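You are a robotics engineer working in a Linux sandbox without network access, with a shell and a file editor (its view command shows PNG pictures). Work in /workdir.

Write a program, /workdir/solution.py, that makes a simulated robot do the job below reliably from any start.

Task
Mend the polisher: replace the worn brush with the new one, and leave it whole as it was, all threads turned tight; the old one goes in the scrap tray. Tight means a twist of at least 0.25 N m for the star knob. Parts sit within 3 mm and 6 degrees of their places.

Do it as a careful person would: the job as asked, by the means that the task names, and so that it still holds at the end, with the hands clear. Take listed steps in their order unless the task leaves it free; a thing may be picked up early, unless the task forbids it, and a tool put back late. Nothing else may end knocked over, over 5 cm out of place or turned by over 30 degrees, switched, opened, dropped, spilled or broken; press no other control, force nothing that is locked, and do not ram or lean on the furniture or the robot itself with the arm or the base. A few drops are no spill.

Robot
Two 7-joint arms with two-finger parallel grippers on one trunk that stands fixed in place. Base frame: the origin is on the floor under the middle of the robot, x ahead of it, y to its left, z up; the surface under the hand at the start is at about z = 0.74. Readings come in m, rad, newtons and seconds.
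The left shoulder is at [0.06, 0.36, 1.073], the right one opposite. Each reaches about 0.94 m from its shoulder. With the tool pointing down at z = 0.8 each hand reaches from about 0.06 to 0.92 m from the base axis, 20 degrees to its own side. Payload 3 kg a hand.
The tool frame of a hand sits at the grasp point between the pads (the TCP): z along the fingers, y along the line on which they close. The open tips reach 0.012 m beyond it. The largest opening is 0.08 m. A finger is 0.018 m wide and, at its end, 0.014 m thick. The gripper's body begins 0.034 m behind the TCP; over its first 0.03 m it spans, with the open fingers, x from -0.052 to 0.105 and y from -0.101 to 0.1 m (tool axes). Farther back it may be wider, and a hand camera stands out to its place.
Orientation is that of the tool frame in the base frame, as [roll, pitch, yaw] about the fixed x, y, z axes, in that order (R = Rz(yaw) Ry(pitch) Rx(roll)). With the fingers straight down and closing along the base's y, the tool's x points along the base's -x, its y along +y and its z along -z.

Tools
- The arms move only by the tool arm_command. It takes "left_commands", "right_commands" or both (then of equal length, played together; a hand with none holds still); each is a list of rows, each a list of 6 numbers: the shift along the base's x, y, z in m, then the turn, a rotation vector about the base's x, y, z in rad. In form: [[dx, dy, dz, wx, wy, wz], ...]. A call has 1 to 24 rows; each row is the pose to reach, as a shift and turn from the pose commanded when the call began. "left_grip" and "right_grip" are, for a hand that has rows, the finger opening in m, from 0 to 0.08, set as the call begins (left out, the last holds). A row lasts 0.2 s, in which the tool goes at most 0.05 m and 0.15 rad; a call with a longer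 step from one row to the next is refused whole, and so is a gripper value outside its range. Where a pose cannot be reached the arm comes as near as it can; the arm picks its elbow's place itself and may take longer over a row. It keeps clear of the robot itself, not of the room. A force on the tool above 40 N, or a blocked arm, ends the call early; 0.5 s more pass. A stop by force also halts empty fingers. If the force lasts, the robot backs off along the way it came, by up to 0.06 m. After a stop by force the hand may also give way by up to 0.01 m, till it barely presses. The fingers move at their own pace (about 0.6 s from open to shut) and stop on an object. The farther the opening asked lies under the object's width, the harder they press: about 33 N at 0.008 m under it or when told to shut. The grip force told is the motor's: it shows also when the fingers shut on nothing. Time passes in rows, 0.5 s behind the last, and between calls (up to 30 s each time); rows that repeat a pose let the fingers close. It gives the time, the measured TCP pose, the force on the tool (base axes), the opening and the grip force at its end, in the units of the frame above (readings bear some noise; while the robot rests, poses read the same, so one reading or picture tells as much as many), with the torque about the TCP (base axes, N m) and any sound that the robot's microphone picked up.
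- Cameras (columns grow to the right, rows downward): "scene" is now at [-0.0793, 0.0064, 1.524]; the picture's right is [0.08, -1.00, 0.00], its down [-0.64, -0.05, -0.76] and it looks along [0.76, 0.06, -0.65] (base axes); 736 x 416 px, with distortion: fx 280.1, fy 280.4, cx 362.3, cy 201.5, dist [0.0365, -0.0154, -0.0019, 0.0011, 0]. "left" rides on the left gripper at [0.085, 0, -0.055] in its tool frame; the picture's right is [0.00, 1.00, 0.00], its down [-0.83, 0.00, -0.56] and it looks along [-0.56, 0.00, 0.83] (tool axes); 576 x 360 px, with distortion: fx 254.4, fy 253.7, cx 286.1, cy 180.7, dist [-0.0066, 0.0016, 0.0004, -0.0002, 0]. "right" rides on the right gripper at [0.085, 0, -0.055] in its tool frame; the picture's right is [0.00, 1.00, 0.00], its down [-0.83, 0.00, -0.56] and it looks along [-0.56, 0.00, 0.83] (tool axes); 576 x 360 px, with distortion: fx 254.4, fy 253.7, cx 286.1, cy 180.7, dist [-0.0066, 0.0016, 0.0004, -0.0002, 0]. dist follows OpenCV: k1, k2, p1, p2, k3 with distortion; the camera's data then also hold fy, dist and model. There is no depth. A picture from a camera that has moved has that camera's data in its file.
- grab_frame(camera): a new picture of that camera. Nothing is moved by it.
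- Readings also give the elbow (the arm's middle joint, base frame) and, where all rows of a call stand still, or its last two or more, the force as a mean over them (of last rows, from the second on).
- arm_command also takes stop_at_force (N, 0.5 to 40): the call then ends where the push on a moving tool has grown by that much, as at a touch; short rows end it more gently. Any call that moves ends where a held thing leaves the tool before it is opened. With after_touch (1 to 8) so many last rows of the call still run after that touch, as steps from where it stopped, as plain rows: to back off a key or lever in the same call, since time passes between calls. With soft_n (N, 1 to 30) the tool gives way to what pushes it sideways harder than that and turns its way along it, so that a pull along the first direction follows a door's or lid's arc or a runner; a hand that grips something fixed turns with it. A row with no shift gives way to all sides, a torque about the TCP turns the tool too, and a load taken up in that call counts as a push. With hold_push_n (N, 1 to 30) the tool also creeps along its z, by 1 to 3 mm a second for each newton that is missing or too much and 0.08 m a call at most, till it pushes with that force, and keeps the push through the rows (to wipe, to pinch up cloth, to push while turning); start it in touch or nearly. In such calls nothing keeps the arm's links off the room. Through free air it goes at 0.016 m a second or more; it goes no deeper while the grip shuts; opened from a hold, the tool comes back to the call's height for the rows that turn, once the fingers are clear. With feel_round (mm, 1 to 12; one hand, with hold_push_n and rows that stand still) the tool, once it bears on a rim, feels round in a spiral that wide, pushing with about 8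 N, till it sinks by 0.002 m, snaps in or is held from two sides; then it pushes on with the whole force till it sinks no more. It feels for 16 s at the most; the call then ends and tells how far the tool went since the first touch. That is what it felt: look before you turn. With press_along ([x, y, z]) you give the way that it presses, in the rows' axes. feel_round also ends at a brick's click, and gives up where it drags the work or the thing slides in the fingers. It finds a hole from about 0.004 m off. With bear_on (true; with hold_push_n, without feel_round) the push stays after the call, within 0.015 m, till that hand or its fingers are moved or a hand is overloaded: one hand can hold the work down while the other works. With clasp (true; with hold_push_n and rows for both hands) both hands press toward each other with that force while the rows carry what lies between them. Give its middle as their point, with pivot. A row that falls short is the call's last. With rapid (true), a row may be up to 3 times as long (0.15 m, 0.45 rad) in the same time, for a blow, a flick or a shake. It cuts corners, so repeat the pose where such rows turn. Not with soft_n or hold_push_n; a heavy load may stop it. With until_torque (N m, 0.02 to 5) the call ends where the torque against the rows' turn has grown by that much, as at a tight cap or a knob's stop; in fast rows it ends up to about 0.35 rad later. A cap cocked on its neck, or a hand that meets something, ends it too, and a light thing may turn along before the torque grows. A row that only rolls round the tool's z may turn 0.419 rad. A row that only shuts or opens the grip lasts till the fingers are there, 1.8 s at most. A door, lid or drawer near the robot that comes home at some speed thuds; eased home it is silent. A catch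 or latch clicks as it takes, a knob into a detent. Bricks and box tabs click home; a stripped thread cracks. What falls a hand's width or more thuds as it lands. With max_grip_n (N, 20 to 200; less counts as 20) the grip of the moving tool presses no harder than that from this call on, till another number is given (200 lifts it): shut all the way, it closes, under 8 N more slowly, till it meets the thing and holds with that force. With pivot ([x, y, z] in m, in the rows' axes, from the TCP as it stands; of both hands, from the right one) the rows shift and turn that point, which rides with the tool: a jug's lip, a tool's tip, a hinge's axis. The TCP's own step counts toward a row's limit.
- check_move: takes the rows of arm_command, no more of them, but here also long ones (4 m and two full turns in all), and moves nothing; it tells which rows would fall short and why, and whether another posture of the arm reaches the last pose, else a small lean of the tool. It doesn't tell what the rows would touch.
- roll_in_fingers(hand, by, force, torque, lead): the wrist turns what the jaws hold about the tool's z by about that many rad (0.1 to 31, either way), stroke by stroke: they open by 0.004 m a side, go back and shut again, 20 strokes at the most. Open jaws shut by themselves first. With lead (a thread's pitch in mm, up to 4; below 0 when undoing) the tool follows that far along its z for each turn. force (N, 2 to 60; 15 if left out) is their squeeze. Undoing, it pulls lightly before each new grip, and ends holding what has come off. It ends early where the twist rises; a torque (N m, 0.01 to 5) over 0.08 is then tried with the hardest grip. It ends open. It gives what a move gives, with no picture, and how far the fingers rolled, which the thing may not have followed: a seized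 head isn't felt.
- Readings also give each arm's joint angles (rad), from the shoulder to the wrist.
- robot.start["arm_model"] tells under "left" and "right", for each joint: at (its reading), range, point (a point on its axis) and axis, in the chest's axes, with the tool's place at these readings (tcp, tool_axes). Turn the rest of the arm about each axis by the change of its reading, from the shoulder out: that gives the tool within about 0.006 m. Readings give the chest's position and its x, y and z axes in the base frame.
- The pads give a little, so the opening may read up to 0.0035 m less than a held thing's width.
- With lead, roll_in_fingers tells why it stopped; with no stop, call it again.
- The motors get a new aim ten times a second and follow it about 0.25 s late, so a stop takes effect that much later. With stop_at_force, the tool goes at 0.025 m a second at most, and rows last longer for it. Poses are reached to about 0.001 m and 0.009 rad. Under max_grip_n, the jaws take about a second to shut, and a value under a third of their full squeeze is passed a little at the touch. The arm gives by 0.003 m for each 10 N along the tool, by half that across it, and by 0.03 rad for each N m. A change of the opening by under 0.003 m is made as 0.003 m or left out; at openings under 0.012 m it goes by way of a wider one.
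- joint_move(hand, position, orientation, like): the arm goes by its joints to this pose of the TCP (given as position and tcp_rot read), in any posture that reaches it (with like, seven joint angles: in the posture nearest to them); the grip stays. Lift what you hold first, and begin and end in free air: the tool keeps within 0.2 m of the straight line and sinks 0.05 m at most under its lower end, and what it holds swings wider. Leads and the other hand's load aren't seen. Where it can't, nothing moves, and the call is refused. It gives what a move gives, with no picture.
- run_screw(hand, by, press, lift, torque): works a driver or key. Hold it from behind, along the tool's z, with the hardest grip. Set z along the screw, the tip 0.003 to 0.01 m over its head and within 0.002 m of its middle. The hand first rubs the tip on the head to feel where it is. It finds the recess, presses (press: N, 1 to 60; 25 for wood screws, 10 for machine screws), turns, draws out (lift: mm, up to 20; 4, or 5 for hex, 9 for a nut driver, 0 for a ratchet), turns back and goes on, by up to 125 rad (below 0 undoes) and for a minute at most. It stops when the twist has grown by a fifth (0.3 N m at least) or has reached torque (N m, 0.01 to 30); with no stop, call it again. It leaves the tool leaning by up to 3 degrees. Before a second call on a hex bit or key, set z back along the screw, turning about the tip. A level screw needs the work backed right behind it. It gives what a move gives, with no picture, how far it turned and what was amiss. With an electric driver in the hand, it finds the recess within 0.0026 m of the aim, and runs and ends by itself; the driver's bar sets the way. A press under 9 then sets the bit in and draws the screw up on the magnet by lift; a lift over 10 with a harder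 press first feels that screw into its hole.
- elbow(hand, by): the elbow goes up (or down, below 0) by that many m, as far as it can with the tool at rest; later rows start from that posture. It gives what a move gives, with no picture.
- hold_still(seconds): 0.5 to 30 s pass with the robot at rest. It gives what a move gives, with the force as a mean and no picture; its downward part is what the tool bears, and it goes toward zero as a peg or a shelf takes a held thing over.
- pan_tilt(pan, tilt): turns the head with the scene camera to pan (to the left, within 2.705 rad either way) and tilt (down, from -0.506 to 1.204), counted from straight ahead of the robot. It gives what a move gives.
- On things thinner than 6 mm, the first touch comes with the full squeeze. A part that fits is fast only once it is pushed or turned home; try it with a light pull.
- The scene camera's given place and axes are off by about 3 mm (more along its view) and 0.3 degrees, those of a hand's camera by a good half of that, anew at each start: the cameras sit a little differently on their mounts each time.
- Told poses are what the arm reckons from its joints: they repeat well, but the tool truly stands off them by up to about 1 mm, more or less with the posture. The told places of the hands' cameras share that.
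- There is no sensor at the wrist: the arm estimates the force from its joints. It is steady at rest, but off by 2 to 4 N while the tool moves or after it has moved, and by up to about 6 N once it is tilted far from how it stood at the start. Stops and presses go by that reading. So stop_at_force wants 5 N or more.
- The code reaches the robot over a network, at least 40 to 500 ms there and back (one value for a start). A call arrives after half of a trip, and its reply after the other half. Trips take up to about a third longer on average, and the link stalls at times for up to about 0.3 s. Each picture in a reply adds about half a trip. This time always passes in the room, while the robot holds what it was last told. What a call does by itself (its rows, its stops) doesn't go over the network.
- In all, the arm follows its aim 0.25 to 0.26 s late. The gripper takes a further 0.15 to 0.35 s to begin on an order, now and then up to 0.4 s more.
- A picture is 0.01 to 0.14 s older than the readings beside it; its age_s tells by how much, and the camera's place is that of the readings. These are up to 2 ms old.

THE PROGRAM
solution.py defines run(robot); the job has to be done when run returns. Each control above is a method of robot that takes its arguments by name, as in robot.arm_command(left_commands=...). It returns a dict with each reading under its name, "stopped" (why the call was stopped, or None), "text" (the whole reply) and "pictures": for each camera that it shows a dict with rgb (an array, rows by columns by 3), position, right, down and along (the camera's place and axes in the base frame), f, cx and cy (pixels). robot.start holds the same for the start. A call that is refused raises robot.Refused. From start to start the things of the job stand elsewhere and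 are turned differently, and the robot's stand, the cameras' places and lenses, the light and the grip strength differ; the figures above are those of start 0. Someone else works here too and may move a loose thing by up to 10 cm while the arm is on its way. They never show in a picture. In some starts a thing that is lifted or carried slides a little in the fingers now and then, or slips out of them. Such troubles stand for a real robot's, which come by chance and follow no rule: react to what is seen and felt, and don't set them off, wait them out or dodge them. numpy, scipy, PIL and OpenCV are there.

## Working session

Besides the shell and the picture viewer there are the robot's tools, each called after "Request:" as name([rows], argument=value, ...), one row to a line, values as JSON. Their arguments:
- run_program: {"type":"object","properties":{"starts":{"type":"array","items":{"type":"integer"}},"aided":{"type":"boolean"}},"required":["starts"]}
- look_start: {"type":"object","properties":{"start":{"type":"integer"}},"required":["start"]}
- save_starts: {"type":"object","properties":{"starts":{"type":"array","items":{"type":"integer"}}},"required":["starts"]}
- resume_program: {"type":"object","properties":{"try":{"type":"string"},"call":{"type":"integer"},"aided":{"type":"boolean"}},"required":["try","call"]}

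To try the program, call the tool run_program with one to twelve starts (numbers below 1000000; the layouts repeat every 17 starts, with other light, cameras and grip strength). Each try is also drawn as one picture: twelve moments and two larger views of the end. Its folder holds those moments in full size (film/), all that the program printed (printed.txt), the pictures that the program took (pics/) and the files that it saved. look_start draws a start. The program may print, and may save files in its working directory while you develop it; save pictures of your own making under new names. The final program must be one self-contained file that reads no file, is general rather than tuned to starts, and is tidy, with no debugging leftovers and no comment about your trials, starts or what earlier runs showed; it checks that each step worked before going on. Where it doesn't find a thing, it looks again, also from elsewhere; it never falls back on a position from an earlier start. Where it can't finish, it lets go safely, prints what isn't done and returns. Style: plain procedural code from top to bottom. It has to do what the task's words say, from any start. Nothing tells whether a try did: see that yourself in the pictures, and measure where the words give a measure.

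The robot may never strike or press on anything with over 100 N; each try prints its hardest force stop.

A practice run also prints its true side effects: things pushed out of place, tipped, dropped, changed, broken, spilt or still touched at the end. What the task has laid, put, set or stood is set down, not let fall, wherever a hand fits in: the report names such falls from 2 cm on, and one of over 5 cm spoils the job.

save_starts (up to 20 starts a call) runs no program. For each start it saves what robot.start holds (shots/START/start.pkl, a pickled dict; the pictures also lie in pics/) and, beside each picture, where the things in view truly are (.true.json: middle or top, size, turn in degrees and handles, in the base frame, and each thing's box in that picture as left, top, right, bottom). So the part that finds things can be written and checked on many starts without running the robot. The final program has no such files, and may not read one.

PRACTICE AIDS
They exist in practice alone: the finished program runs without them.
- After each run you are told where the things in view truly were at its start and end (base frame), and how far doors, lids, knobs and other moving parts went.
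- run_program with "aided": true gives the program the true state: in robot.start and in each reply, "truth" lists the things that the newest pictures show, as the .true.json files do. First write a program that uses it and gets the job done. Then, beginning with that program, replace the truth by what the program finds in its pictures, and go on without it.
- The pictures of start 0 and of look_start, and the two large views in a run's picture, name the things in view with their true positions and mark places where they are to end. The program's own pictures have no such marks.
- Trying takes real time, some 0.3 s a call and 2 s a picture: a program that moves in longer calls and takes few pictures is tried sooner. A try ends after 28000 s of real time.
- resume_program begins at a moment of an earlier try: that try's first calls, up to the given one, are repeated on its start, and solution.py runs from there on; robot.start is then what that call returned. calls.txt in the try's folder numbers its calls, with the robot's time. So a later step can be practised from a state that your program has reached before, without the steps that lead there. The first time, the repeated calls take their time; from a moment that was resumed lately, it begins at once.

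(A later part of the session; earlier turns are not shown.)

```bash
cd /workdir && grep -v ' look ' runs/019_start219/log.txt | awk '$1>115 && $1<260' | cut -c1-170
```

```text
 117.4    guard 8 touch [0.7743, -0.1629, 0.9774] F [2.7, -0.7, -1.0] op 0.0383 aim [0.7743, -0.1629, 0.9854]
 124.2    grasped [0.7734, -0.1619, 0.978] F [-1.4, -0.8, 0.1] op 0.0393
 128.5    guard 8 free [0.7733, -0.1617, 0.9858] F [0.5, 1.7, -0.3] op 0.0393 aim [0.7747, -0.1624, 0.9868]
 129.7      !! checked Failed('the star knob slipped from the fingers')
 129.7  let_go []
 131.0  locate ['star knob']
 133.1   went right 0 [0.1, 0.7, 0.3, 1.2, -0.2, 1.2, -2.8]
 133.1  move ['star knob', 'table']
 133.1   take_off ['star knob']
 139.1    went right 225 [0.3, 0.7, -0.0, 1.2, 0.0, 1.2, -0.5]
 139.1    polisher at [0.774, -0.1622] [52.0, 0.0] err [0.0, 0.8] true tilt 0
 142.5    guard 12 free [0.7744, -0.162, 0.977] F [-0.5, 0.3, 0.6] op 0.0604 aim [0.774, -0.1622, 0.9773]
 147.0    grasped [0.7739, -0.1621, 0.9772] F [-1.3, 0.8, 1.4] op 0.0393
 150.2     !! checked Failed('stopped in row 11 (right hand): the held thing left the tool; the commanded pose is now the measured one')
 150.2  let_go []
 154.8   guard 25 free [0.7762, -0.1634, 1.0303] F [-1.0, 0.7, -0.1] op 0.0597 aim [0.7783, -0.1606, 1.031]
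 154.8  move ['star knob', 'table']
 154.8   take_off ['star knob']
 157.8    went right 345 [0.1, 0.7, 0.2, 1.2, -0.1, 1.2, -2.5]
 157.8    polisher at [0.7707, -0.1427] [-14.0, 0.0] err [-0.3, 0.3] true tilt 0
 161.3    guard 12 free [0.7709, -0.1421, 0.9771] F [-0.3, 0.2, 1.1] op 0.0597 aim [0.7707, -0.1427, 0.9773]
 166.5    grasped [0.7707, -0.1424, 0.9768] F [-2.8, -0.2, 1.0] op 0.0393
 170.8    guard 8 free [0.7711, -0.1423, 0.985] F [-0.8, 1.0, 0.1] op 0.0393 aim [0.7711, -0.1424, 0.9853]
 172.0   set_down ['right', 'table', 0]
 172.0     text DROP star knob u 0.00 [0.771, -0.142, 1.007] from motor 0.001
 175.6      !! checked Failed('the star knob slipped from the fingers')
 175.6  let_go []
 176.8  locate ['star knob']
 178.7   went right 15 [0.2, 0.7, 0.1, 1.2, -0.1, 1.2, -3.1]
 178.7  move ['star knob', 'table']
 178.7   take_off ['star knob']
 181.7    went right 15 [0.2, 0.7, 0.1, 1.2, -0.1, 1.2, -3.1]
 181.7    polisher at [0.7706, -0.1433] [-14.0, 0.0] err [-0.4, -0.3] true tilt 0
 185.1    guard 12 free [0.7707, -0.1431, 0.9777] F [-1.4, 0.2, 1.1] op 0.0601 aim [0.7706, -0.1433, 0.9773]
 190.7    grasped [0.7706, -0.1433, 0.9774] F [0.1, -0.5, 1.0] op 0.0383
 194.0     !! checked Failed('stopped in row 11 (right hand): the held thing left the tool; the commanded pose is now the measured one')
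 194.0  let_go []
 198.8   guard 25 free [0.7685, -0.142, 1.0321] F [-0.5, -0.1, -0.2] op 0.0601 aim [0.7676, -0.1463, 1.031]
 198.8  move ['star knob', 'table']
 198.8   take_off ['star knob']
 206.9    went right 120 [0.1, 0.7, 0.2, 1.2, -0.2, 1.2, 1.4]
 206.9    polisher at [0.7706, -0.1592] [98.0, 0.0] err [-0.4, -0.2] true tilt 0
 210.3    guard 12 free [0.7704, -0.1589, 0.9774] F [-0.7, -1.0, 0.2] op 0.0601 aim [0.7706, -0.1592, 0.9773]
 213.8    grasped [0.7705, -0.1588, 0.9772] F [-1.9, 0.7, 0.4] op 0.0383
 218.2    guard 8 free [0.771, -0.1587, 0.9859] F [-0.9, 0.4, -0.3] op 0.0383 aim [0.7711, -0.1589, 0.9853]
 219.5   set_down ['right', 'table', 0]
 223.0    went right 15 [-0.4, 0.5, 1.1, 1.9, -0.5, 1.0, -2.5]
 229.6    guard 6 touch [0.6184, -0.0018, 0.7581] F [-0.9, 0.2, 0.6] op 0.0383 aim [0.6187, -0.0019, 0.745]
 230.8    guard 6 touch [0.6187, -0.0018, 0.7581] F [-1.2, 0.2, -0.1] op 0.0383 aim [0.6184, -0.0018, 0.745]
 235.7    star knob at [0.6184, -0.0018] [0.0, 0.0] err [0.4, 0.2] true tilt 0
 235.7  move ['brass collar', 'table']
 235.7   take_off ['brass collar']
 242.3    went right 225 [0.1, 0.7, 0.2, 1.3, -0.1, 1.2, -0.4]
 242.3    polisher at [0.7706, -0.1583] [10.0, 0.0] err [-0.4, 0.7] true tilt 0
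 246.9    guard 12 free [0.7708, -0.1585, 0.9477] F [-0.9, -0.2, 2.1] op 0.0604 aim [0.7706, -0.1583, 0.9475]
 248.6    grasped [0.7712, -0.1585, 0.9472] F [-0.6, 1.0, 1.0] op 0.0264
 250.4   set_down ['right', 'table', 0]
 254.2    went right 225 [0.1, 0.2, 0.3, 2.1, -0.1, 0.9, -0.4]
 259.9    guard 6 touch [0.5593, -0.2022, 0.7584] F [-2.8, 0.3, -0.1] op 0.0264 aim [0.5581, -0.202, 0.745]
```

```bash
cd /workdir; cat fin/a_const.py; cat fin/d_job.py
```

```text
"""Mends the shoe polisher: takes the stack off its spindle, scraps the worn brush, rebuilds it with the new one."""
import itertools

import cv2
import numpy as np
from scipy.spatial.transform import Rotation

TABLE = 0.74
TIP = TABLE + 0.223          # the top of the spindle
HOME = TABLE + 0.21          # the foot of the tight knob
HIGH = TABLE + 0.24          # the height at which the hands travel
LEAD = 0.0015 / (2 * np.pi)  # the thread's travel for each rad
TWIST = 0.5                  # N m, to tighten the knob
WRIST = (-3.1, 1.6)          # the span of the last joint that strokes use
OPEN = 0.06
UP = np.array([0.0, 0.0, 1.0])
SIDE = {"left": 1.0, "right": -1.0}
GRID = np.moveaxis(np.mgrid[0.15:1.249:0.004, -0.95:0.949:0.004], 0, -1)

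KNOB, COLLAR, BUFF, WORN, NEW = "star knob", "brass collar", "wool buff", "worn brush", "new brush"
MOTOR, TRAY, ASIDE = "polisher", "scrap tray", "table"
STEPS = [(KNOB, ASIDE), (COLLAR, ASIDE), (BUFF, ASIDE), (WORN, TRAY),
         (NEW, MOTOR), (BUFF, MOTOR), (COLLAR, MOTOR), (KNOB, MOTOR)]

# A shape is a list of cylinders: radius, bottom and top, counted from the thing's foot.
HUB = [(0.0217, 0.026, 0.0262), (0.016, 0.026, 0.046)]
SHAPE = {
    KNOB: [(0.0105, 0.0, 0.008), (0.0188, 0.008, 0.023)],
    COLLAR: [(0.0138, 0.0, 0.018)],
    BUFF: [(0.0438, 0.004, 0.022), (0.04, 0.0, 0.026)] + HUB,
    WORN: [(0.044, 0.0, 0.026)] + HUB,
    NEW: [(0.0437, 0.0, 0.0255)] + HUB,
    MOTOR: [(0.0193, 0.098, 0.1), (0.0048, 0.1, 0.223)],
}
DOME = [(0.054, 0.015, 0.072), (0.044, 0.072, 0.09)]
BORE = 0.0052

# The least share of a thing's outline that shows its colour.
SHARE = {KNOB: 0.55, COLLAR: 0.1, BUFF: 0.4, WORN: 0.35, NEW: 0.5, TRAY: 0.35, MOTOR: 0.0}

# For each tilt in which a fallen part can lie, the grips that turn it toward upright:
# the hand's spin, its slant to take and to lay, and the grip's shift toward the part's top and its height.
SMALL_FLIP = [(0, -30, 48, 0.0, 0.018), (180, -48, 30, 0.0, 0.018)]
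SMALL_RAISE = [(0, -30, 48, 0.004, 0.018), (180, -48, 30, 0.004, 0.018), (0, 0, 0, 0.0, 0.018), (0, 48, 48, 0.0, 0.018)]
WHEEL_TURNS = {90: [(spin, 0, 40, -0.01, 0.078) for spin in (90, -90)],
               146: [(spin, -40, 40, 0.022, 0.056) for spin in (90, -90)],
               180: [(spin, -40, 40, 0.022, 0.05) for spin in (90, -90)]}

# For each part: its size, its width at the grip, the grip's height and slant, and where it rests on the spindle.
WHEEL = dict(radius=0.044, height=0.046, width=0.03, hold=0.043, slant=48, turns=WHEEL_TURNS)
PARTS = {
    KNOB: dict(radius=0.02, height=0.023, width=0.039, hold=0.0185, slant=0, seat=TIP - 0.0042,
               turns={90: SMALL_RAISE, 180: SMALL_FLIP + SMALL_RAISE[2:]}),
    COLLAR: dict(radius=0.014, height=0.018, width=0.027, hold=0.0155, slant=0, seat=TABLE + 0.192,
                 turns={90: SMALL_RAISE}),
    BUFF: dict(WHEEL, seat=TABLE + 0.146),
    WORN: dict(WHEEL, seat=TABLE + 0.1),
    NEW: dict(WHEEL, seat=TABLE + 0.1),
}

# The hand as balls in the tool frame: x, y, z, radius.
HAND_BALLS = np.array(
    [[0, y, -0.054, 0.021] for y in (-0.085, -0.055, -0.028, 0, 0.028, 0.055, 0.085)]
    + [[0, y, -0.085, 0.028] for y in (-0.08, -0.04, 0, 0.04, 0.08)]
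    + [[-0.038, 0, -0.062, 0.025], [0.09, 0, -0.065, 0.022], [0, 0, -0.14, 0.06], [0, 0, -0.2, 0.06],
       [0, 0, -0.26, 0.055]])
FINGER_BALLS = np.array([[0, y, z, 0.013] for y in (-0.047, -0.023, 0.023, 0.047) for z in (0, -0.022)])

# The left arm at rest: its TCP, its posture, and the arm as balls in the base frame. The right arm mirrors it.
REST = np.array([0.42, 0.42, 1.17])
REST_POSTURE = np.array([0, -0.4, 0, 2.3, 0, 1.2, 0])
RESTING_BALLS = np.array([[0.06, 0.36, z, 0.15] for z in (0.8, 0.93, 1.07, 1.25)]
                         + [[0.42, 0.42, 1.27, 0.13], [0.38, 0.41, 1.43, 0.11], [0.2, 0.38, 1.43, 0.11]])

now = {}      # the latest readings, and the latest way taken
lying = {}    # what is on the table: name -> (x, y)
turned = {}   # how it lies there: name -> (heading, tilt) in degrees
stack = {}    # what sits on the spindle: name -> the height of its foot
held = {}     # hand -> the part's name, and its foot as seen from the TCP in tool axes
lost = set()  # what has to be looked for
mounts = {}   # hand -> how far its camera is off the told place, in tool axes
room = {}     # the table's extent, its free places, and whatever else stands about
shunned = []  # the hands and postures with which the step under way has failed


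class Failed(Exception):
    """A step that did not work."""


def lose(name, why):
    lost.add(name)
    raise Failed(f"the {name} {why}")


def note(reply):
    now.update({key: value for key, value in reply.items() if key != "pictures"})
    return reply


def tool_pose(hand):
    return np.array(now[hand + "_position"]), Rotation.from_euler("xyz", now[hand + "_tcp_rot"]).as_matrix()


def joints(hand):
    return np.array(now[hand + "_joint angles"])


def at(xy, z):
    return np.concatenate([xy[..., :2], np.full(xy.shape[:-1] + (1,), z)], -1)


def ahead(heading):
    return np.stack([np.cos(np.radians(heading)), np.sin(np.radians(heading))], -1)


def tilted(heading, tilt):
    """The axes of a thing whose top leans by tilt toward heading (degrees)."""
    return Rotation.from_euler("yz", np.stack(np.broadcast_arrays(tilt, heading), -1), degrees=True).as_matrix()


def attitude(heading, slant=0.0, spin=0.0):
    """Fingers leaning by slant toward heading (degrees); without spin the camera is on the heading's side."""
    return tilted(heading, 180 - slant) @ tilted(180 + spin, 0)


# ---------------------------------------------------------------- finding

def search(robot, name):
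    """Looks for a thing all over the table: with the scene camera, then with each hand's from two places."""
    for camera, inward in (("scene", False), ("left", False), ("right", False), ("left", True), ("right", True)):
        for hand in SIDE:
            rest(robot, hand)
        if inward:
            glide(robot, camera, np.array([0.55, 0.15 * SIDE[camera], 1.17]))
        if find(look(robot, camera), name):
            return
    raise Failed(f"the {name} is nowhere to be seen")


def see(robot, hand, name):
    """Measures a thing with a hand's camera; where it is far from its known place, the way there is void."""
    was, pic = lying[name], look(robot, hand)
    if not find(pic, name):
        lose(name, "is not where it was")
    if name == MOTOR:
        lying[MOTOR] = fit_rims(pic, stacked(), at(lying[MOTOR], TABLE), 0.01 * np.eye(3)[:2], pic["blind"])[:2]
    if np.linalg.norm(lying[name] - was) > 0.03:
        raise Failed(f"the {name} lies elsewhere than expected")
    return pic


def see_on_spindle(robot, hand, name):
    if not on_spindle(see(robot, hand, MOTOR), name):
        lose(name, "is not on the spindle")


def locate(robot, name):
    """Finds a lost thing again; a part that got away may have come to rest on the spindle."""
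    if name in PARTS and name not in lying:
        stack.setdefault(name, PARTS[name]["seat"])
        hand = go(robot, plan(SIDE, spindle_site(name)))
        if on_spindle(look(robot, hand), name):
            return
        del stack[name]
    search(robot, name)


def survey(robot):
    """Finds the things of the job and maps the table."""
    stack.update({name: PARTS[name]["seat"] for name in (WORN, BUFF, COLLAR)}, **{KNOB: HOME})
    for name in (MOTOR, TRAY, NEW):
        search(robot, name)
    for hand in SIDE:
        rest(robot, hand)
    map_room(look(robot, "scene"))


def calibrate(robot, hand):
    """Finds how far a hand's camera is off its told place, from views of the stack at several rolls."""
    way = plan([hand], spindle_site(KNOB)) or plan([hand], spindle_site(BUFF))
    if way is None:
        return
    go(robot, way)
    known = lying[MOTOR]
    see(robot, hand, MOTOR)
    trust = 1.0 if mounts and np.linalg.norm(lying[MOTOR] - known) < 0.006 else 0.0
    glide(robot, hand, at(lying[MOTOR], way["position"][2] + 0.025), way["turn"])
    rolls = np.linspace(-min(room_to_roll(hand, -1), 1.3), min(room_to_roll(hand, 1), 1.3), 4)
    rows, feet = [np.diag([trust, trust, 0.25, 0.25, 0.25])], [np.r_[trust * known, 0, 0, 0]]
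    for angle in np.diff(rolls, prepend=0):
        roll(robot, hand, angle)
        pic = look(robot, hand)
        feet.append(fit_rims(pic, stacked(), at(lying[MOTOR], TABLE), 0.007 * np.eye(3), pic["blind"]) - TABLE * UP)
        rows.append(np.c_[np.eye(3)[:, :2], -tool_pose(hand)[1]])
    solution = np.linalg.lstsq(np.vstack(rows), np.concatenate(feet), rcond=None)[0]
    lying[MOTOR], mounts[hand] = solution[:2], solution[2:]
    roll(robot, hand, -rolls[-1])


# ---------------------------------------------------------------- taking and laying

def reach_down(robot, hand, position, turn):
    """Lowers the open fingers round a part."""
    glide(robot, hand, at(position, tool_pose(hand)[0][2]), turn, **{hand + "_grip": OPEN})
    if glide(robot, hand, position, turn, step=0.01, stop_at_force=12):
        raise Failed(f"the {hand} hand met something on its way down")


def grasp(robot, hand, name, leeway=0.005):
    set_grip(robot, hand, 0.0)
    if now[hand + "_opening"] < 0.012 or abs(now[hand + "_opening"] - PARTS[name]["width"]) > leeway:
        lose(name, "is not between the fingers")


def take(hand, name):
    """Notes that a part now rides in a hand."""
    lying.pop(name, None)
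    stack.pop(name, None)
    held[hand] = name, tool_pose(hand)[1].T @ (-PARTS[name]["hold"] * UP)


def lay(robot, hand):
    """Lowers the held part till the ground bears it, lets go and draws back."""
    name = held[hand][0]
    for _ in range(8):
        height = tool_pose(hand)[0][2]
        to_height(robot, hand, max(height - 0.069, TABLE + 0.005), step=0.003, stop_at_force=6)
        if tool_pose(hand)[0][2] > height - 0.003:
            break
    tcp, axes = tool_pose(hand)
    del held[hand]
    lying[name], turned[name] = tcp[:2], (0, 0)
    set_grip(robot, hand, OPEN)
    glide(robot, hand, tcp - 0.05 * axes[:, 2], step=0.012)
    to_height(robot, hand, HIGH)


def set_down(robot, hand, goal, slant):
    """Carries the held part to a free place or to the tray, sets it down and looks at it."""
    name = held[hand][0]
    for xy in [tray_spot()] if goal == TRAY else free_spots(hand):
        way = plan([hand], table_site(name, xy, slant))
        if way:
            break
    go(robot, way)
    if goal == TRAY:
        see(robot, hand, TRAY)
        xy = tray_spot()
    glide(robot, hand, at(xy, HIGH), way["turn"])
    to_height(robot, hand, over_table(name))
    lay(robot, hand)
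    see(robot, hand, name)


def inspect(robot, name, way):
    """Tells, by two close views, whether a part on the table is upright, and notes where and how it lies."""
    hand = go(robot, way)
    stand_off = way["position"][:2] - lying[name]
    see(robot, hand, name)
    pics = []
    for shift in (stand_off, 0.0):
        glide(robot, hand, at(lying[name] + shift, over_table(name) + 0.025), way["turn"], **{hand + "_grip": 0.08})
        pics.append(see(robot, hand, name))
    lying[name], turned[name], _ = fit_outline(pics, name, lying[name])
    if name == KNOB and turned[name][1] != 90:
        tilt = 180 if bore_up(pics[0], lying[name]) else 0
        lying[name], turned[name], _ = fit_outline(pics, name, lying[name], [tilt])
    return turned[name][1] == 0


def turn_over(robot, name):
    """Turns a fallen part toward upright: where it lies if there is room, else at a free place."""
    heading, tilt = turned[name]
    spot, low = free_spots(nearest_hand(lying[name]))[0], over_table(name)
    for in_place, (spin, first, last, shift, height) in itertools.product((True, False), PARTS[name]["turns"][tilt]):
        xy = lying[name] + shift * ahead(heading)
        stops = [(0.0, HIGH, first), (0.0, TABLE + height, first)]
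        laying = [(0.0, low, (first + last) / 2), (0.0, TABLE + height, last), (0.0, HIGH, last)]
        here = dict(xy=xy, stops=stops + laying * in_place, but=name, spin=spin)
        there = dict(xy=spot, stops=[(0.0, HIGH, last), laying[1]], but=name, spin=spin)
        if shift:
            here["headings"] = [heading]
        way = None if in_place and first == last else plan(SIDE, here, None if in_place else there)
        if way:
            break
    hand = go(robot, way)
    glide(robot, hand, at(xy, low + 0.03), way["turn"], **{hand + "_grip": OPEN})
    glide(robot, hand, at(xy, TABLE + height), step=0.005, stop_at_force=8)
    grasp(robot, hand, name, leeway=0.02)
    take(hand, name)
    to_height(robot, hand, low if in_place else HIGH, step=0.02)
    if in_place:
        glide(robot, hand, at(xy, low), attitude(way["heading"], last, spin))
    else:
        go(robot, plan([hand], there))
        to_height(robot, hand, low)
    lay(robot, hand)


def pick(robot, name, then):
    """Takes a part from the table, upright and in a grip that suits the next site. Gives the hand."""
    part = PARTS[name]
    for _ in range(5):
        for slant, onward in ((part["slant"], then), (part["slant"], None), (WHEEL["slant"], None)):
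            way = plan(SIDE, table_site(name, lying[name], slant, picking=True), onward)
            if way:
                break
        upright, hand = inspect(robot, name, way), way["hand"]
        if upright:
            reach_down(robot, hand, at(lying[name], TABLE + part["hold"]), way["turn"])
            grasp(robot, hand, name)
            take(hand, name)
        to_height(robot, hand, HIGH)
        if not upright:
            turn_over(robot, name)
        elif onward:
            return hand
        else:
            set_down(robot, hand, ASIDE, slant)
    raise Failed(f"the {name} does not come to stand upright within reach")


# ---------------------------------------------------------------- the spindle

def straddle(robot, name, then=None):
    """Puts a hand's open fingers round the top part on the spindle. Gives the hand."""
    way = plan(SIDE, spindle_site(name), then) or plan(SIDE, spindle_site(name))
    hand = go(robot, way)
    see_on_spindle(robot, hand, name)
    reach_down(robot, hand, at(lying[MOTOR], stack[name] + PARTS[name]["hold"]), way["turn"])
    return hand


def stroke(robot, hand, way, most=np.inf):
    """Takes a new grip on the knob and turns it as far as the wrist goes: 1 tightens, -1 undoes."""
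    set_grip(robot, hand, OPEN)
    roll(robot, hand, -way * room_to_roll(hand, -way))
    grasp(robot, hand, KNOB)
    angle = way * min(room_to_roll(hand, way), most)
    advance = max(angle * LEAD, stack[KNOB] - PARTS[KNOB]["seat"])
    roll(robot, hand, angle, advance, **({"until_torque": 0.6} if way > 0 else {}))
    stack[KNOB] -= advance


def comes_off(robot, hand):
    """Tries the gripped knob with a light pull."""
    tcp = tool_pose(hand)[0]
    if glide(robot, hand, tcp + 0.008 * UP, step=0.004, stop_at_force=8):
        glide(robot, hand, tcp)
        return False
    take(hand, KNOB)
    return True


def take_off(robot, name, then):
    """Lifts the top part off the spindle; the knob is unscrewed first. Gives the hand."""
    hand = straddle(robot, name, then)
    if name == KNOB:
        for _ in range(16):
            stroke(robot, hand, -1)
            if stack[KNOB] > PARTS[KNOB]["seat"] - 0.0004 and comes_off(robot, hand):
                break
        else:
            raise Failed("the star knob does not come off its thread")
    else:
        grasp(robot, hand, name)
        take(hand, name)
    to_height(robot, hand, over_spindle(name), step=0.012)
    return hand


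def hang(pic, hand):
    """Where the held part's foot is, counted from the TCP; the part may have slid down in the fingers."""
    (name, foot), (tcp, axes) = held[hand], tool_pose(hand)
    spans = [0.009 * UP, 0.0015 * axes[:, 1]] + [0.003 * np.cross(UP, axes[:, 1])] * (PARTS[name]["slant"] > 0)
    guess = tcp + axes @ foot - 0.006 * UP
    return fit_rims(pic, SHAPE[name], guess, np.array(spans), pic["fingers"], bore=name != KNOB) - tcp


def put_on(robot, hand):
    """Threads the held part on the spindle, feeling round for the tip if need be, and lowers it to its seat."""
    name = held[hand][0]
    way = plan([hand], spindle_site(name))
    go(robot, way)
    foot = hang(see(robot, hand, MOTOR), hand)
    on_tip = at(lying[MOTOR], TIP) - foot
    glide(robot, hand, at(on_tip, max(way["position"][2], on_tip[2] + 0.015)), way["turn"])
    for miss in [np.zeros(2), *0.0018 * ahead(np.arange(0, 360, 60)), *0.0032 * ahead(np.arange(30, 360, 60))]:
        glide(robot, hand, on_tip + at(miss, 0.012), way["turn"])
        glide(robot, hand, on_tip + at(miss, -0.012), step=0.003, stop_at_force=12)
        if tool_pose(hand)[0][2] < on_tip[2] - (0.0015 if name == KNOB else 0.006):
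            break
        to_height(robot, hand, on_tip[2] + 0.012)
    else:
        raise Failed(f"the {name} does not go on the spindle")
    seated = PARTS[name]["seat"] - foot[2]
    for force in () if name == KNOB else (10, 16):
        to_height(robot, hand, seated - 0.006, step=0.005, stop_at_force=force)
        if tool_pose(hand)[0][2] < seated + 0.003:
            break
    if tool_pose(hand)[0][2] > seated + 0.014:
        raise Failed(f"the {name} sticks on the spindle")
    del held[hand]
    stack[name] = PARTS[name]["seat"]
    set_grip(robot, hand, OPEN)
    to_height(robot, hand, over_spindle(name), step=0.02)
    see_on_spindle(robot, hand, name)


def tighten(robot):
    """Screws the knob down: most of the way in long strokes, then by feel till it takes the twist."""
    hand = straddle(robot, KNOB)
    for count in itertools.count(1):
        way_left = (stack[KNOB] - HOME) / LEAD - 7
        if way_left < 0.5:
            break
        stroke(robot, hand, 1, way_left)
        if count == 2 and comes_off(robot, hand):
            raise Failed("the star knob has not taken its thread")
    for _ in range(3):
        reply = note(robot.roll_in_fingers(hand=hand, by=15, lead=2000 * np.pi * LEAD, torque=TWIST))
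        stack[KNOB] = max(stack[KNOB] - reply["fingers rolled"] * LEAD, HOME)
        if reply["stopped"]:
            break
    if "torque asked" not in (reply["stopped"] or "") or stack[KNOB] > HOME + 0.0012:
        raise Failed("the star knob does not pull tight on the collar")
    stack[KNOB] = HOME
    to_height(robot, hand, over_spindle(KNOB), step=0.02)
    see_on_spindle(robot, hand, KNOB)


# ---------------------------------------------------------------- the job

def arrived(name, goal):
    if goal == MOTOR:
        return name in stack
    if goal == TRAY and name in lying:
        return np.abs(at(lying[name] - lying[TRAY], 0) @ tilted(*turned[TRAY])).max() < 0.032
    return name in lying


def move(robot, name, goal):
    """Brings a part from wherever it is to its goal."""
    if not arrived(name, goal):
        slant = PARTS[name]["slant"]
        spot = tray_spot() if goal == TRAY else free_spots(nearest_hand(lying[MOTOR]))[0]
        then = spindle_site(name) if goal == MOTOR else table_site(name, spot, slant)
        hand = take_off(robot, name, then) if name in stack else pick(robot, name, then)
        if goal == MOTOR:
            put_on(robot, hand)
        else:
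            set_down(robot, hand, goal, slant)
    if not arrived(name, goal):
        raise Failed(f"the {name} has missed the {goal}")
    if (name, goal) == (KNOB, MOTOR):
        tighten(robot)


def let_go(robot):
    """Leaves both hands open and raised; what one of them holds is set down on the table."""
    for hand in SIDE:
        if hand not in held and now[hand + "_opening"] < OPEN - 0.004:
            set_grip(robot, hand, OPEN)
        low = tool_pose(hand)[0][2] < over_spindle(KNOB) - 0.002
        if low and to_height(robot, hand, over_spindle(BUFF), step=0.02, stop_at_force=25) and hand in held:
            lay(robot, hand)
        if hand in held:
            set_down(robot, hand, ASIDE, PARTS[held[hand][0]]["slant"])


def insist(robot, tries, step, *details):
    """Does a step; after a failure it frees the hands, finds what was lost and begins the step anew."""
    shunned.clear()
    for attempt in range(tries):
        try:
            if attempt:
                let_go(robot)
            for name in sorted(lost):
                locate(robot, name)
                lost.remove(name)
            return step(robot, *details)
        except (Failed, robot.Refused) as trouble:
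            print(f"Trouble: {trouble}.")
            if "way" in now and not lost:
                shunned.append(now.pop("way"))
    raise Failed(f"gave up after {tries} tries")


def withdraw(robot):
    lost.clear()
    let_go(robot)
    for hand in SIDE:
        rest(robot, hand)


def run(robot):
    note(robot.start)
    undone = list(STEPS)
    try:
        insist(robot, 2, survey)
        for hand in sorted(SIDE, key=lambda side: -SIDE[side] * lying[MOTOR][1]):
            insist(robot, 4, calibrate, hand)
        while undone:
            insist(robot, 10, move, *undone[0])
            del undone[0]
        print("Done: the new brush is on, the knob is tight and the worn brush lies in the scrap tray.")
    except Failed as trouble:
        print(f"Not done ({trouble}): " + ", ".join(f"{name} to the {goal}" for name, goal in undone) + ".")
    try:
        lost.clear()
        insist(robot, 3, withdraw)
    except Failed as trouble:
        print(f"Not done ({trouble}): taking the hands clear.")
```

```bash
cd /workdir; cat fin/c_arm.py; cat mk.sh; ls dev tmp runs
```

```text
# ---------------------------------------------------------------- planning

def arm_frames(hand, q):
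    """For each posture: the TCP, the tool's axes, and a point on each joint's axis with that axis."""
    model = now["arm_model"][hand]
    turn = np.tile(np.array(now["chest axes"]).T, (len(q), 1, 1))
    shift = np.tile(now["chest position"], (len(q), 1))
    points, axes = [], []
    for i, (point, axis) in enumerate(zip(np.array(model["point"]), np.array(model["axis"]))):
        points.append(turn @ point + shift)
        axes.append(turn @ axis)
        step = Rotation.from_rotvec(np.outer(q[:, i] - model["at"][i], axis / np.linalg.norm(axis))).as_matrix()
        turn = turn @ step
        shift = points[-1] - turn @ point
    return (turn @ np.array(model["tcp"]) + shift, turn @ np.array(model["tool_axes"]).T,
            np.stack(points, 1), np.stack(axes, 1))


def shoulder(hand):
    return arm_frames(hand, joints(hand)[None])[2][0, 0, :2]


def nearest_hand(xy):
    return min(SIDE, key=lambda hand: np.linalg.norm(xy - shoulder(hand)))


def solve_joints(hand, position, turn, q, rounds=40):
    """Postures near those in q that reach the pose, and by how much each misses it."""
    low, high = np.array(now["arm_model"][hand]["range"]).T
    low[3] = 0.48
    for _ in range(rounds):
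        tcp, tool, points, axes = arm_frames(hand, q)
        miss = np.hstack([position - tcp, 0.3 * Rotation.from_matrix(turn @ tool.transpose(0, 2, 1)).as_rotvec()])
        jac = np.concatenate([np.cross(axes, tcp[:, None] - points), 0.3 * axes], 2)
        step = (jac @ np.linalg.solve(jac.transpose(0, 2, 1) @ jac + 2e-4 * np.eye(6), miss[..., None]))[..., 0]
        step /= np.maximum(1, np.abs(step).max(1, keepdims=True) / 0.3)
        q = np.clip(q + step, low + 0.02, high - 0.02)
    return q, np.linalg.norm(miss, axis=1)


def posts(clouds):
    """Upright posts round the clouds: x, y, radius, top."""
    middles = [cloud[:, :2].mean(0) for cloud in clouds]
    return np.reshape([[*middle, np.linalg.norm(cloud[:, :2] - middle, axis=1).max(), cloud[:, 2].max()]
                       for middle, cloud in zip(middles, clouds)], (-1, 4))


def clearance(hand, q, but=None, reach=None):
    """For each posture, the least gap from the arm to the other one at rest and to all things but one.

    With reach, the fingers count too, and a ball of that radius between them."""
    things = np.vstack([posts(bodies(but)), *room.get("posts", ())])
    tcp, turn, points, _ = arm_frames(hand, q)
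    shape = HAND_BALLS if reach is None else np.vstack([HAND_BALLS, FINGER_BALLS, [0, 0, 0, reach]])
    forearm = [points[:, 4] + share * (points[:, 3] - points[:, 4]) for share in (0, 0.25, 0.5, 0.75, 1)]
    balls = np.concatenate([tcp[:, None] + shape[:, :3] @ turn.transpose(0, 2, 1), np.stack(forearm, 1)], 1)
    radii = np.r_[shape[:, 3], 0.1, 0.1, 0.08, 0.07, 0.08]
    aside = np.linalg.norm(balls[:, :, None, :2] - things[:, :2], axis=3) - things[:, 2]
    above = balls[:, :, None, 2] - things[:, 3]
    other = np.linalg.norm(balls[:, :, None] - RESTING_BALLS[:, :3] * [1, -SIDE[hand], 1], axis=3)
    gaps = np.dstack([np.hypot(np.maximum(aside, 0), np.maximum(above, 0)), other - RESTING_BALLS[:, 3]])
    return (gaps - radii[:, None]).min((1, 2))


def strain(hand, q):
    """How awkward each posture is: near a joint's end, stretched, with a straight wrist or a swung elbow."""
    low, high = np.array(now["arm_model"][hand]["range"]).T
    margin = np.minimum(q - low, high - q)
    inward = 0.24 - SIDE[hand] * arm_frames(hand, q)[2][:, 3, 1]
    return (30 * (np.maximum(0.4 - margin, 0) ** 2).sum(1) + 8 * np.maximum(0.95 - q[:, 3], 0) ** 2
            + 2.5 * np.maximum(0.5 - q[:, 5], 0) + 0.5 * q[:, 2] ** 2 + 6 * np.maximum(inward, 0))


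def ways(hand, xy, stops, but, spin=0, headings=range(0, 360, 15)):
    """The ways in which a hand can pass the stops at a site: their costs, headings and first postures.

    A stop is: how far back from xy, the height, the slant. The hand keeps clear of all things but one."""
    outward = xy - shoulder(hand)
    bearing = -SIDE[hand] * np.arctan2(outward[1], outward[0])
    seeds = [[bearing - q3, 0.7, q3, 1.7, q5, 0.7, q7]
             for q3, q5, q7 in itertools.product((-0.4, 0, 0.4), (-1.5, 0, 1.5), (-2.9, -1.0, 1.0))]
    heading, q = np.repeat(headings, len(seeds)), np.tile(seeds, (len(headings), 1))
    cost, first = np.zeros(len(q)), None
    for back, z, slant in stops:
        q, miss = solve_joints(hand, at(xy - back * ahead(heading), z), attitude(heading, slant, spin), q,
                               40 if first is None else 15)
        first = q if first is None else first
        gap = clearance(hand, q, but)
        cost = np.maximum(cost, strain(hand, q) + 100 * np.maximum(0.03 - gap, 0))
        cost, heading, first, q = (values[(miss < 0.002) & (gap > 0.002)] for values in (cost, heading, first, q))
        if not len(q):
            break
    return cost, heading, first


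def plan(hands, site, then=None):
    """The best hand, heading, tool pose and posture to begin with at a site, with the next site in mind."""
    least, best = np.inf, None
    for hand in hands:
        cost, heading, q = ways(hand, **site)
        cost = cost + (0.8 if hand in held else 0.15) * np.linalg.norm(q - joints(hand), axis=1)
        cost += sum(3 * np.exp(-((q - posture) ** 2).sum(1)) for side, posture in shunned if side == hand)
        if then:
            later, _, q_later = ways(hand, **then)
            cost += (later + 0.8 * np.linalg.norm(q[:, None] - q_later, axis=2)).min(1, initial=np.inf)
        if cost.min(initial=np.inf) < least:
            least, i = cost.min(), cost.argmin()
            back, z, slant = site["stops"][0]
            best = dict(hand=hand, heading=heading[i], q=q[i], position=at(site["xy"] - back * ahead(heading[i]), z),
                        turn=attitude(heading[i], slant, site.get("spin", 0)))
    return best


def over_spindle(name):
    """The TCP's height at which this part is well clear of the spindle."""
    return TIP + PARTS[name]["hold"] + 0.025


def over_table(name):
    """The TCP's height at which this part, however it is turned, is clear of the table."""
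    return TABLE + 2 * PARTS[name]["radius"] + 0.012


def spindle_site(name):
    part, top = PARTS[name], over_spindle(name)
    stops = [(0.14 if part["slant"] else 0.0, top), (0.0, top), (0.0, part["seat"] + part["hold"])]
    return dict(xy=lying[MOTOR], stops=[(back, z, part["slant"]) for back, z in stops], but=MOTOR)


def table_site(name, xy, slant, picking=False):
    back = 0.14 if slant else 0.06
    stops = [(back, HIGH), (back, over_table(name) + 0.025) if picking else (0.0, HIGH),
             (0.0, TABLE + PARTS[name]["hold"]), (0.0, HIGH)]
    return dict(xy=xy, stops=[(back, z, slant) for back, z in stops], but=name)


def free_spots(hand):
    """Bare places near the polisher, well inside the table's edges and handy for this hand; the best first."""
    free, things = room["free"], posts(bodies())
    gap = (np.linalg.norm(free[:, None] - things[:, :2], axis=2) - things[:, 2]).min(1)
    reach = np.linalg.norm(free - shoulder(hand), axis=1)
    cost = (np.linalg.norm(free - lying[MOTOR], axis=1) + 3 * np.maximum(abs(reach - 0.575) - 0.075, 0)
            + 10 * np.maximum(0.11 - gap, 0) + 3 * np.maximum(free[:, 0] - lying[MOTOR][0] + 0.05, 0)
            + 2 * np.maximum(0.3 - room["margin"], 0))
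    return free[cost.argsort()[:100:10]]


def tray_spot():
    """The tray's middle, or a little nearer where it is at the end of the arm's reach."""
    outward = lying[TRAY] - shoulder(nearest_hand(lying[TRAY]))
    reach = np.linalg.norm(outward)
    return lying[TRAY] - np.clip(reach - 0.86, 0, 0.014) * outward / reach


# ---------------------------------------------------------------- moves

def checked(hand, reply):
    """Tells whether a move ended at the touch that was asked for; any other stop is a failure."""
    note(reply)
    if hand in held and (now[hand + "_opening"] < 0.01 or "left the tool" in (reply["stopped"] or "")):
        lose(held.pop(hand)[0], "slipped from the fingers")
    if reply["stopped"] and "as was asked" not in reply["stopped"]:
        raise Failed(reply["stopped"])
    return bool(reply["stopped"])


def glide(robot, hand, position, turn=None, step=0.04, **options):
    """A straight move. Tells whether it ended at a touch."""
    start, was = tool_pose(hand)
    twist = np.zeros(3) if turn is None else Rotation.from_matrix(turn @ was.T).as_rotvec()
    count = int(np.clip(np.ceil(max(np.linalg.norm(position - start) / step, np.linalg.norm(twist) / 0.13)), 1, 23))
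    rows = [(np.r_[position - start, twist] * (i + 1) / count).tolist() for i in range(count)]
    touched = checked(hand, robot.arm_command(**{hand + "_commands": rows + rows[-1:]}, **options))
    short = np.linalg.norm(tool_pose(hand)[0] - position) > 0.006
    if short and "stop_at_force" not in options:
        raise Failed(f"the {hand} hand fell short")
    return touched or short


def to_height(robot, hand, z, **options):
    return glide(robot, hand, at(tool_pose(hand)[0], z), **options)


def set_grip(robot, hand, opening):
    checked(hand, robot.arm_command(**{hand + "_commands": [[0.0] * 6], hand + "_grip": opening}))


def roll(robot, hand, angle, advance=0.0, **options):
    """Turns the tool about its own z, and moves it along that."""
    count = int(abs(angle) / 0.41) + 1
    axis = tool_pose(hand)[1][:, 2]
    rows = [(np.r_[advance * axis, angle * axis] * (i + 1) / count).tolist() for i in range(count)]
    checked(hand, robot.arm_command(**{hand + "_commands": rows}, **options))


def room_to_roll(hand, way):
    """How far the wrist can still turn about the tool's z, forward (1) or back (-1)."""
    return max(WRIST[1] - joints(hand)[6] if way * SIDE[hand] < 0 else joints(hand)[6] - WRIST[0], 0.0)


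def swing(robot, hand, position, turn, q):
    """A move by the joints into the posture q, arching over whatever stands in the way."""
    part = PARTS[held[hand][0]] if hand in held else dict(hold=0.01, radius=0.0)
    start = joints(hand)
    middles = [(start + q) / 2 - arch * np.eye(7)[1] for arch in (0.0, 0.15, 0.3, 0.45, 0.6)] + [REST_POSTURE]
    for detour, middle in enumerate(middles):
        path = np.vstack([np.linspace(start, middle, 25), np.linspace(middle, q, 25)])
        gaps = clearance(hand, path, reach=np.hypot(part["hold"], part["radius"]))
        if (gaps > np.minimum(np.linspace(gaps[0], gaps[-1], 50), 0.035) - 0.006).all():
            break
    else:
        raise Failed(f"there is no clear way for the {hand} hand")
    tcp, axes, _, _ = arm_frames(hand, middle[None])
    for point, tool, posture in [(tcp[0], axes[0], middle)] * (detour > 0) + [(position, turn, q)]:
        checked(hand, robot.joint_move(hand=hand, position=point.tolist(), like=posture.tolist(),
                                       orientation=Rotation.from_matrix(tool).as_euler("xyz").tolist()))


def rest(robot, hand):
    """Takes a hand back, clear of the work and out of the scene camera's view."""
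    position, turn = REST * [1, SIDE[hand], 1], attitude(180)
    if np.linalg.norm(tool_pose(hand)[0] - position) > 0.02:
        q, _ = solve_joints(hand, position, turn, REST_POSTURE[None])
        swing(robot, hand, position, turn, q[0])


def go(robot, way):
    """Brings a hand to the beginning of a planned way, with the other one at rest. Gives the hand."""
    if way is None:
        raise Failed("no hand can reach the place")
    hand = way["hand"]
    now["way"] = hand, way["q"]
    rest(robot, "left" if hand == "right" else "right")
    swing(robot, hand, way["position"], way["turn"], way["q"])
    return hand
#!/bin/sh
cd /workdir; cat fin/a_const.py fin/b_vis.py fin/c_arm.py fin/d_job.py > fin/all.txt
if [ "$1" = final ]; then cp fin/all.txt solution.py; else cat fin/all.txt dev/dbg2.py $1 > solution.py; fi
python3 -c "import ast;ast.parse(open('/workdir/solution.py').read())" && wc -l solution.py && awk 'length>120{print FILENAME": "FNR": too long"}' fin/*.py
dev:
core.py
dbg.py
dbg2.py
drop.py
e1.py
e10.py
e11.py
e2.py
e3.py
e4.py
e5.py
e6.py
e7.py
e8.py
e9.py
kin.py
lib0.py
meas.py
mot.py
res.py
vis.py

runs:
002_start0
003_start0
004_start0
005_start0
006_start0
007_start0
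008_start1
008_start12
008_start13
008_start2
008_start3
008_start5
008_start6
008_start7
009_start104
009_start105
009_start108
009_start109
009_start114
009_start117
010_start104
010_start105
010_start109
010_start117
010_start120
010_start121
010_start123
010_start124
011_start0
012_start0
013_start104
013_start108
013_start109
013_start114
013_start117
013_start12
014_start0
014_start105
014_start121
014_start123
014_start124
014_start7
015_start121
016_start123
017_start123
018_start200
018_start201
018_start202
018_start203
018_start204
018_start205
018_start208
018_start209
018_start212
018_start213
018_start214
018_start215
019_start208
019_start216
019_start217
019_start218
019_start219
019_start220
019_start221
019_start222

tmp:
a.png
b.png
body.txt
brush1.png
brush2.png
c1.py
c2.py
c3.py
cams.pkl
fin_old
lab.py
leaf.png
m.png
m1.png
m2.png
mkres.py
mont.py
pol1.png
pol2.png
r1.py
r2.py
sc1.png
sub.py
sum.sh
t1.py
t10.py
t11.py
t2.py
t20.py
t21.py
t22.py
t23.py
t24.py
t25.py
t26.py
t27.py
t3.py
t4.py
t5.py
t6.py
t7.py
t8.py
t9.py
v.py
```

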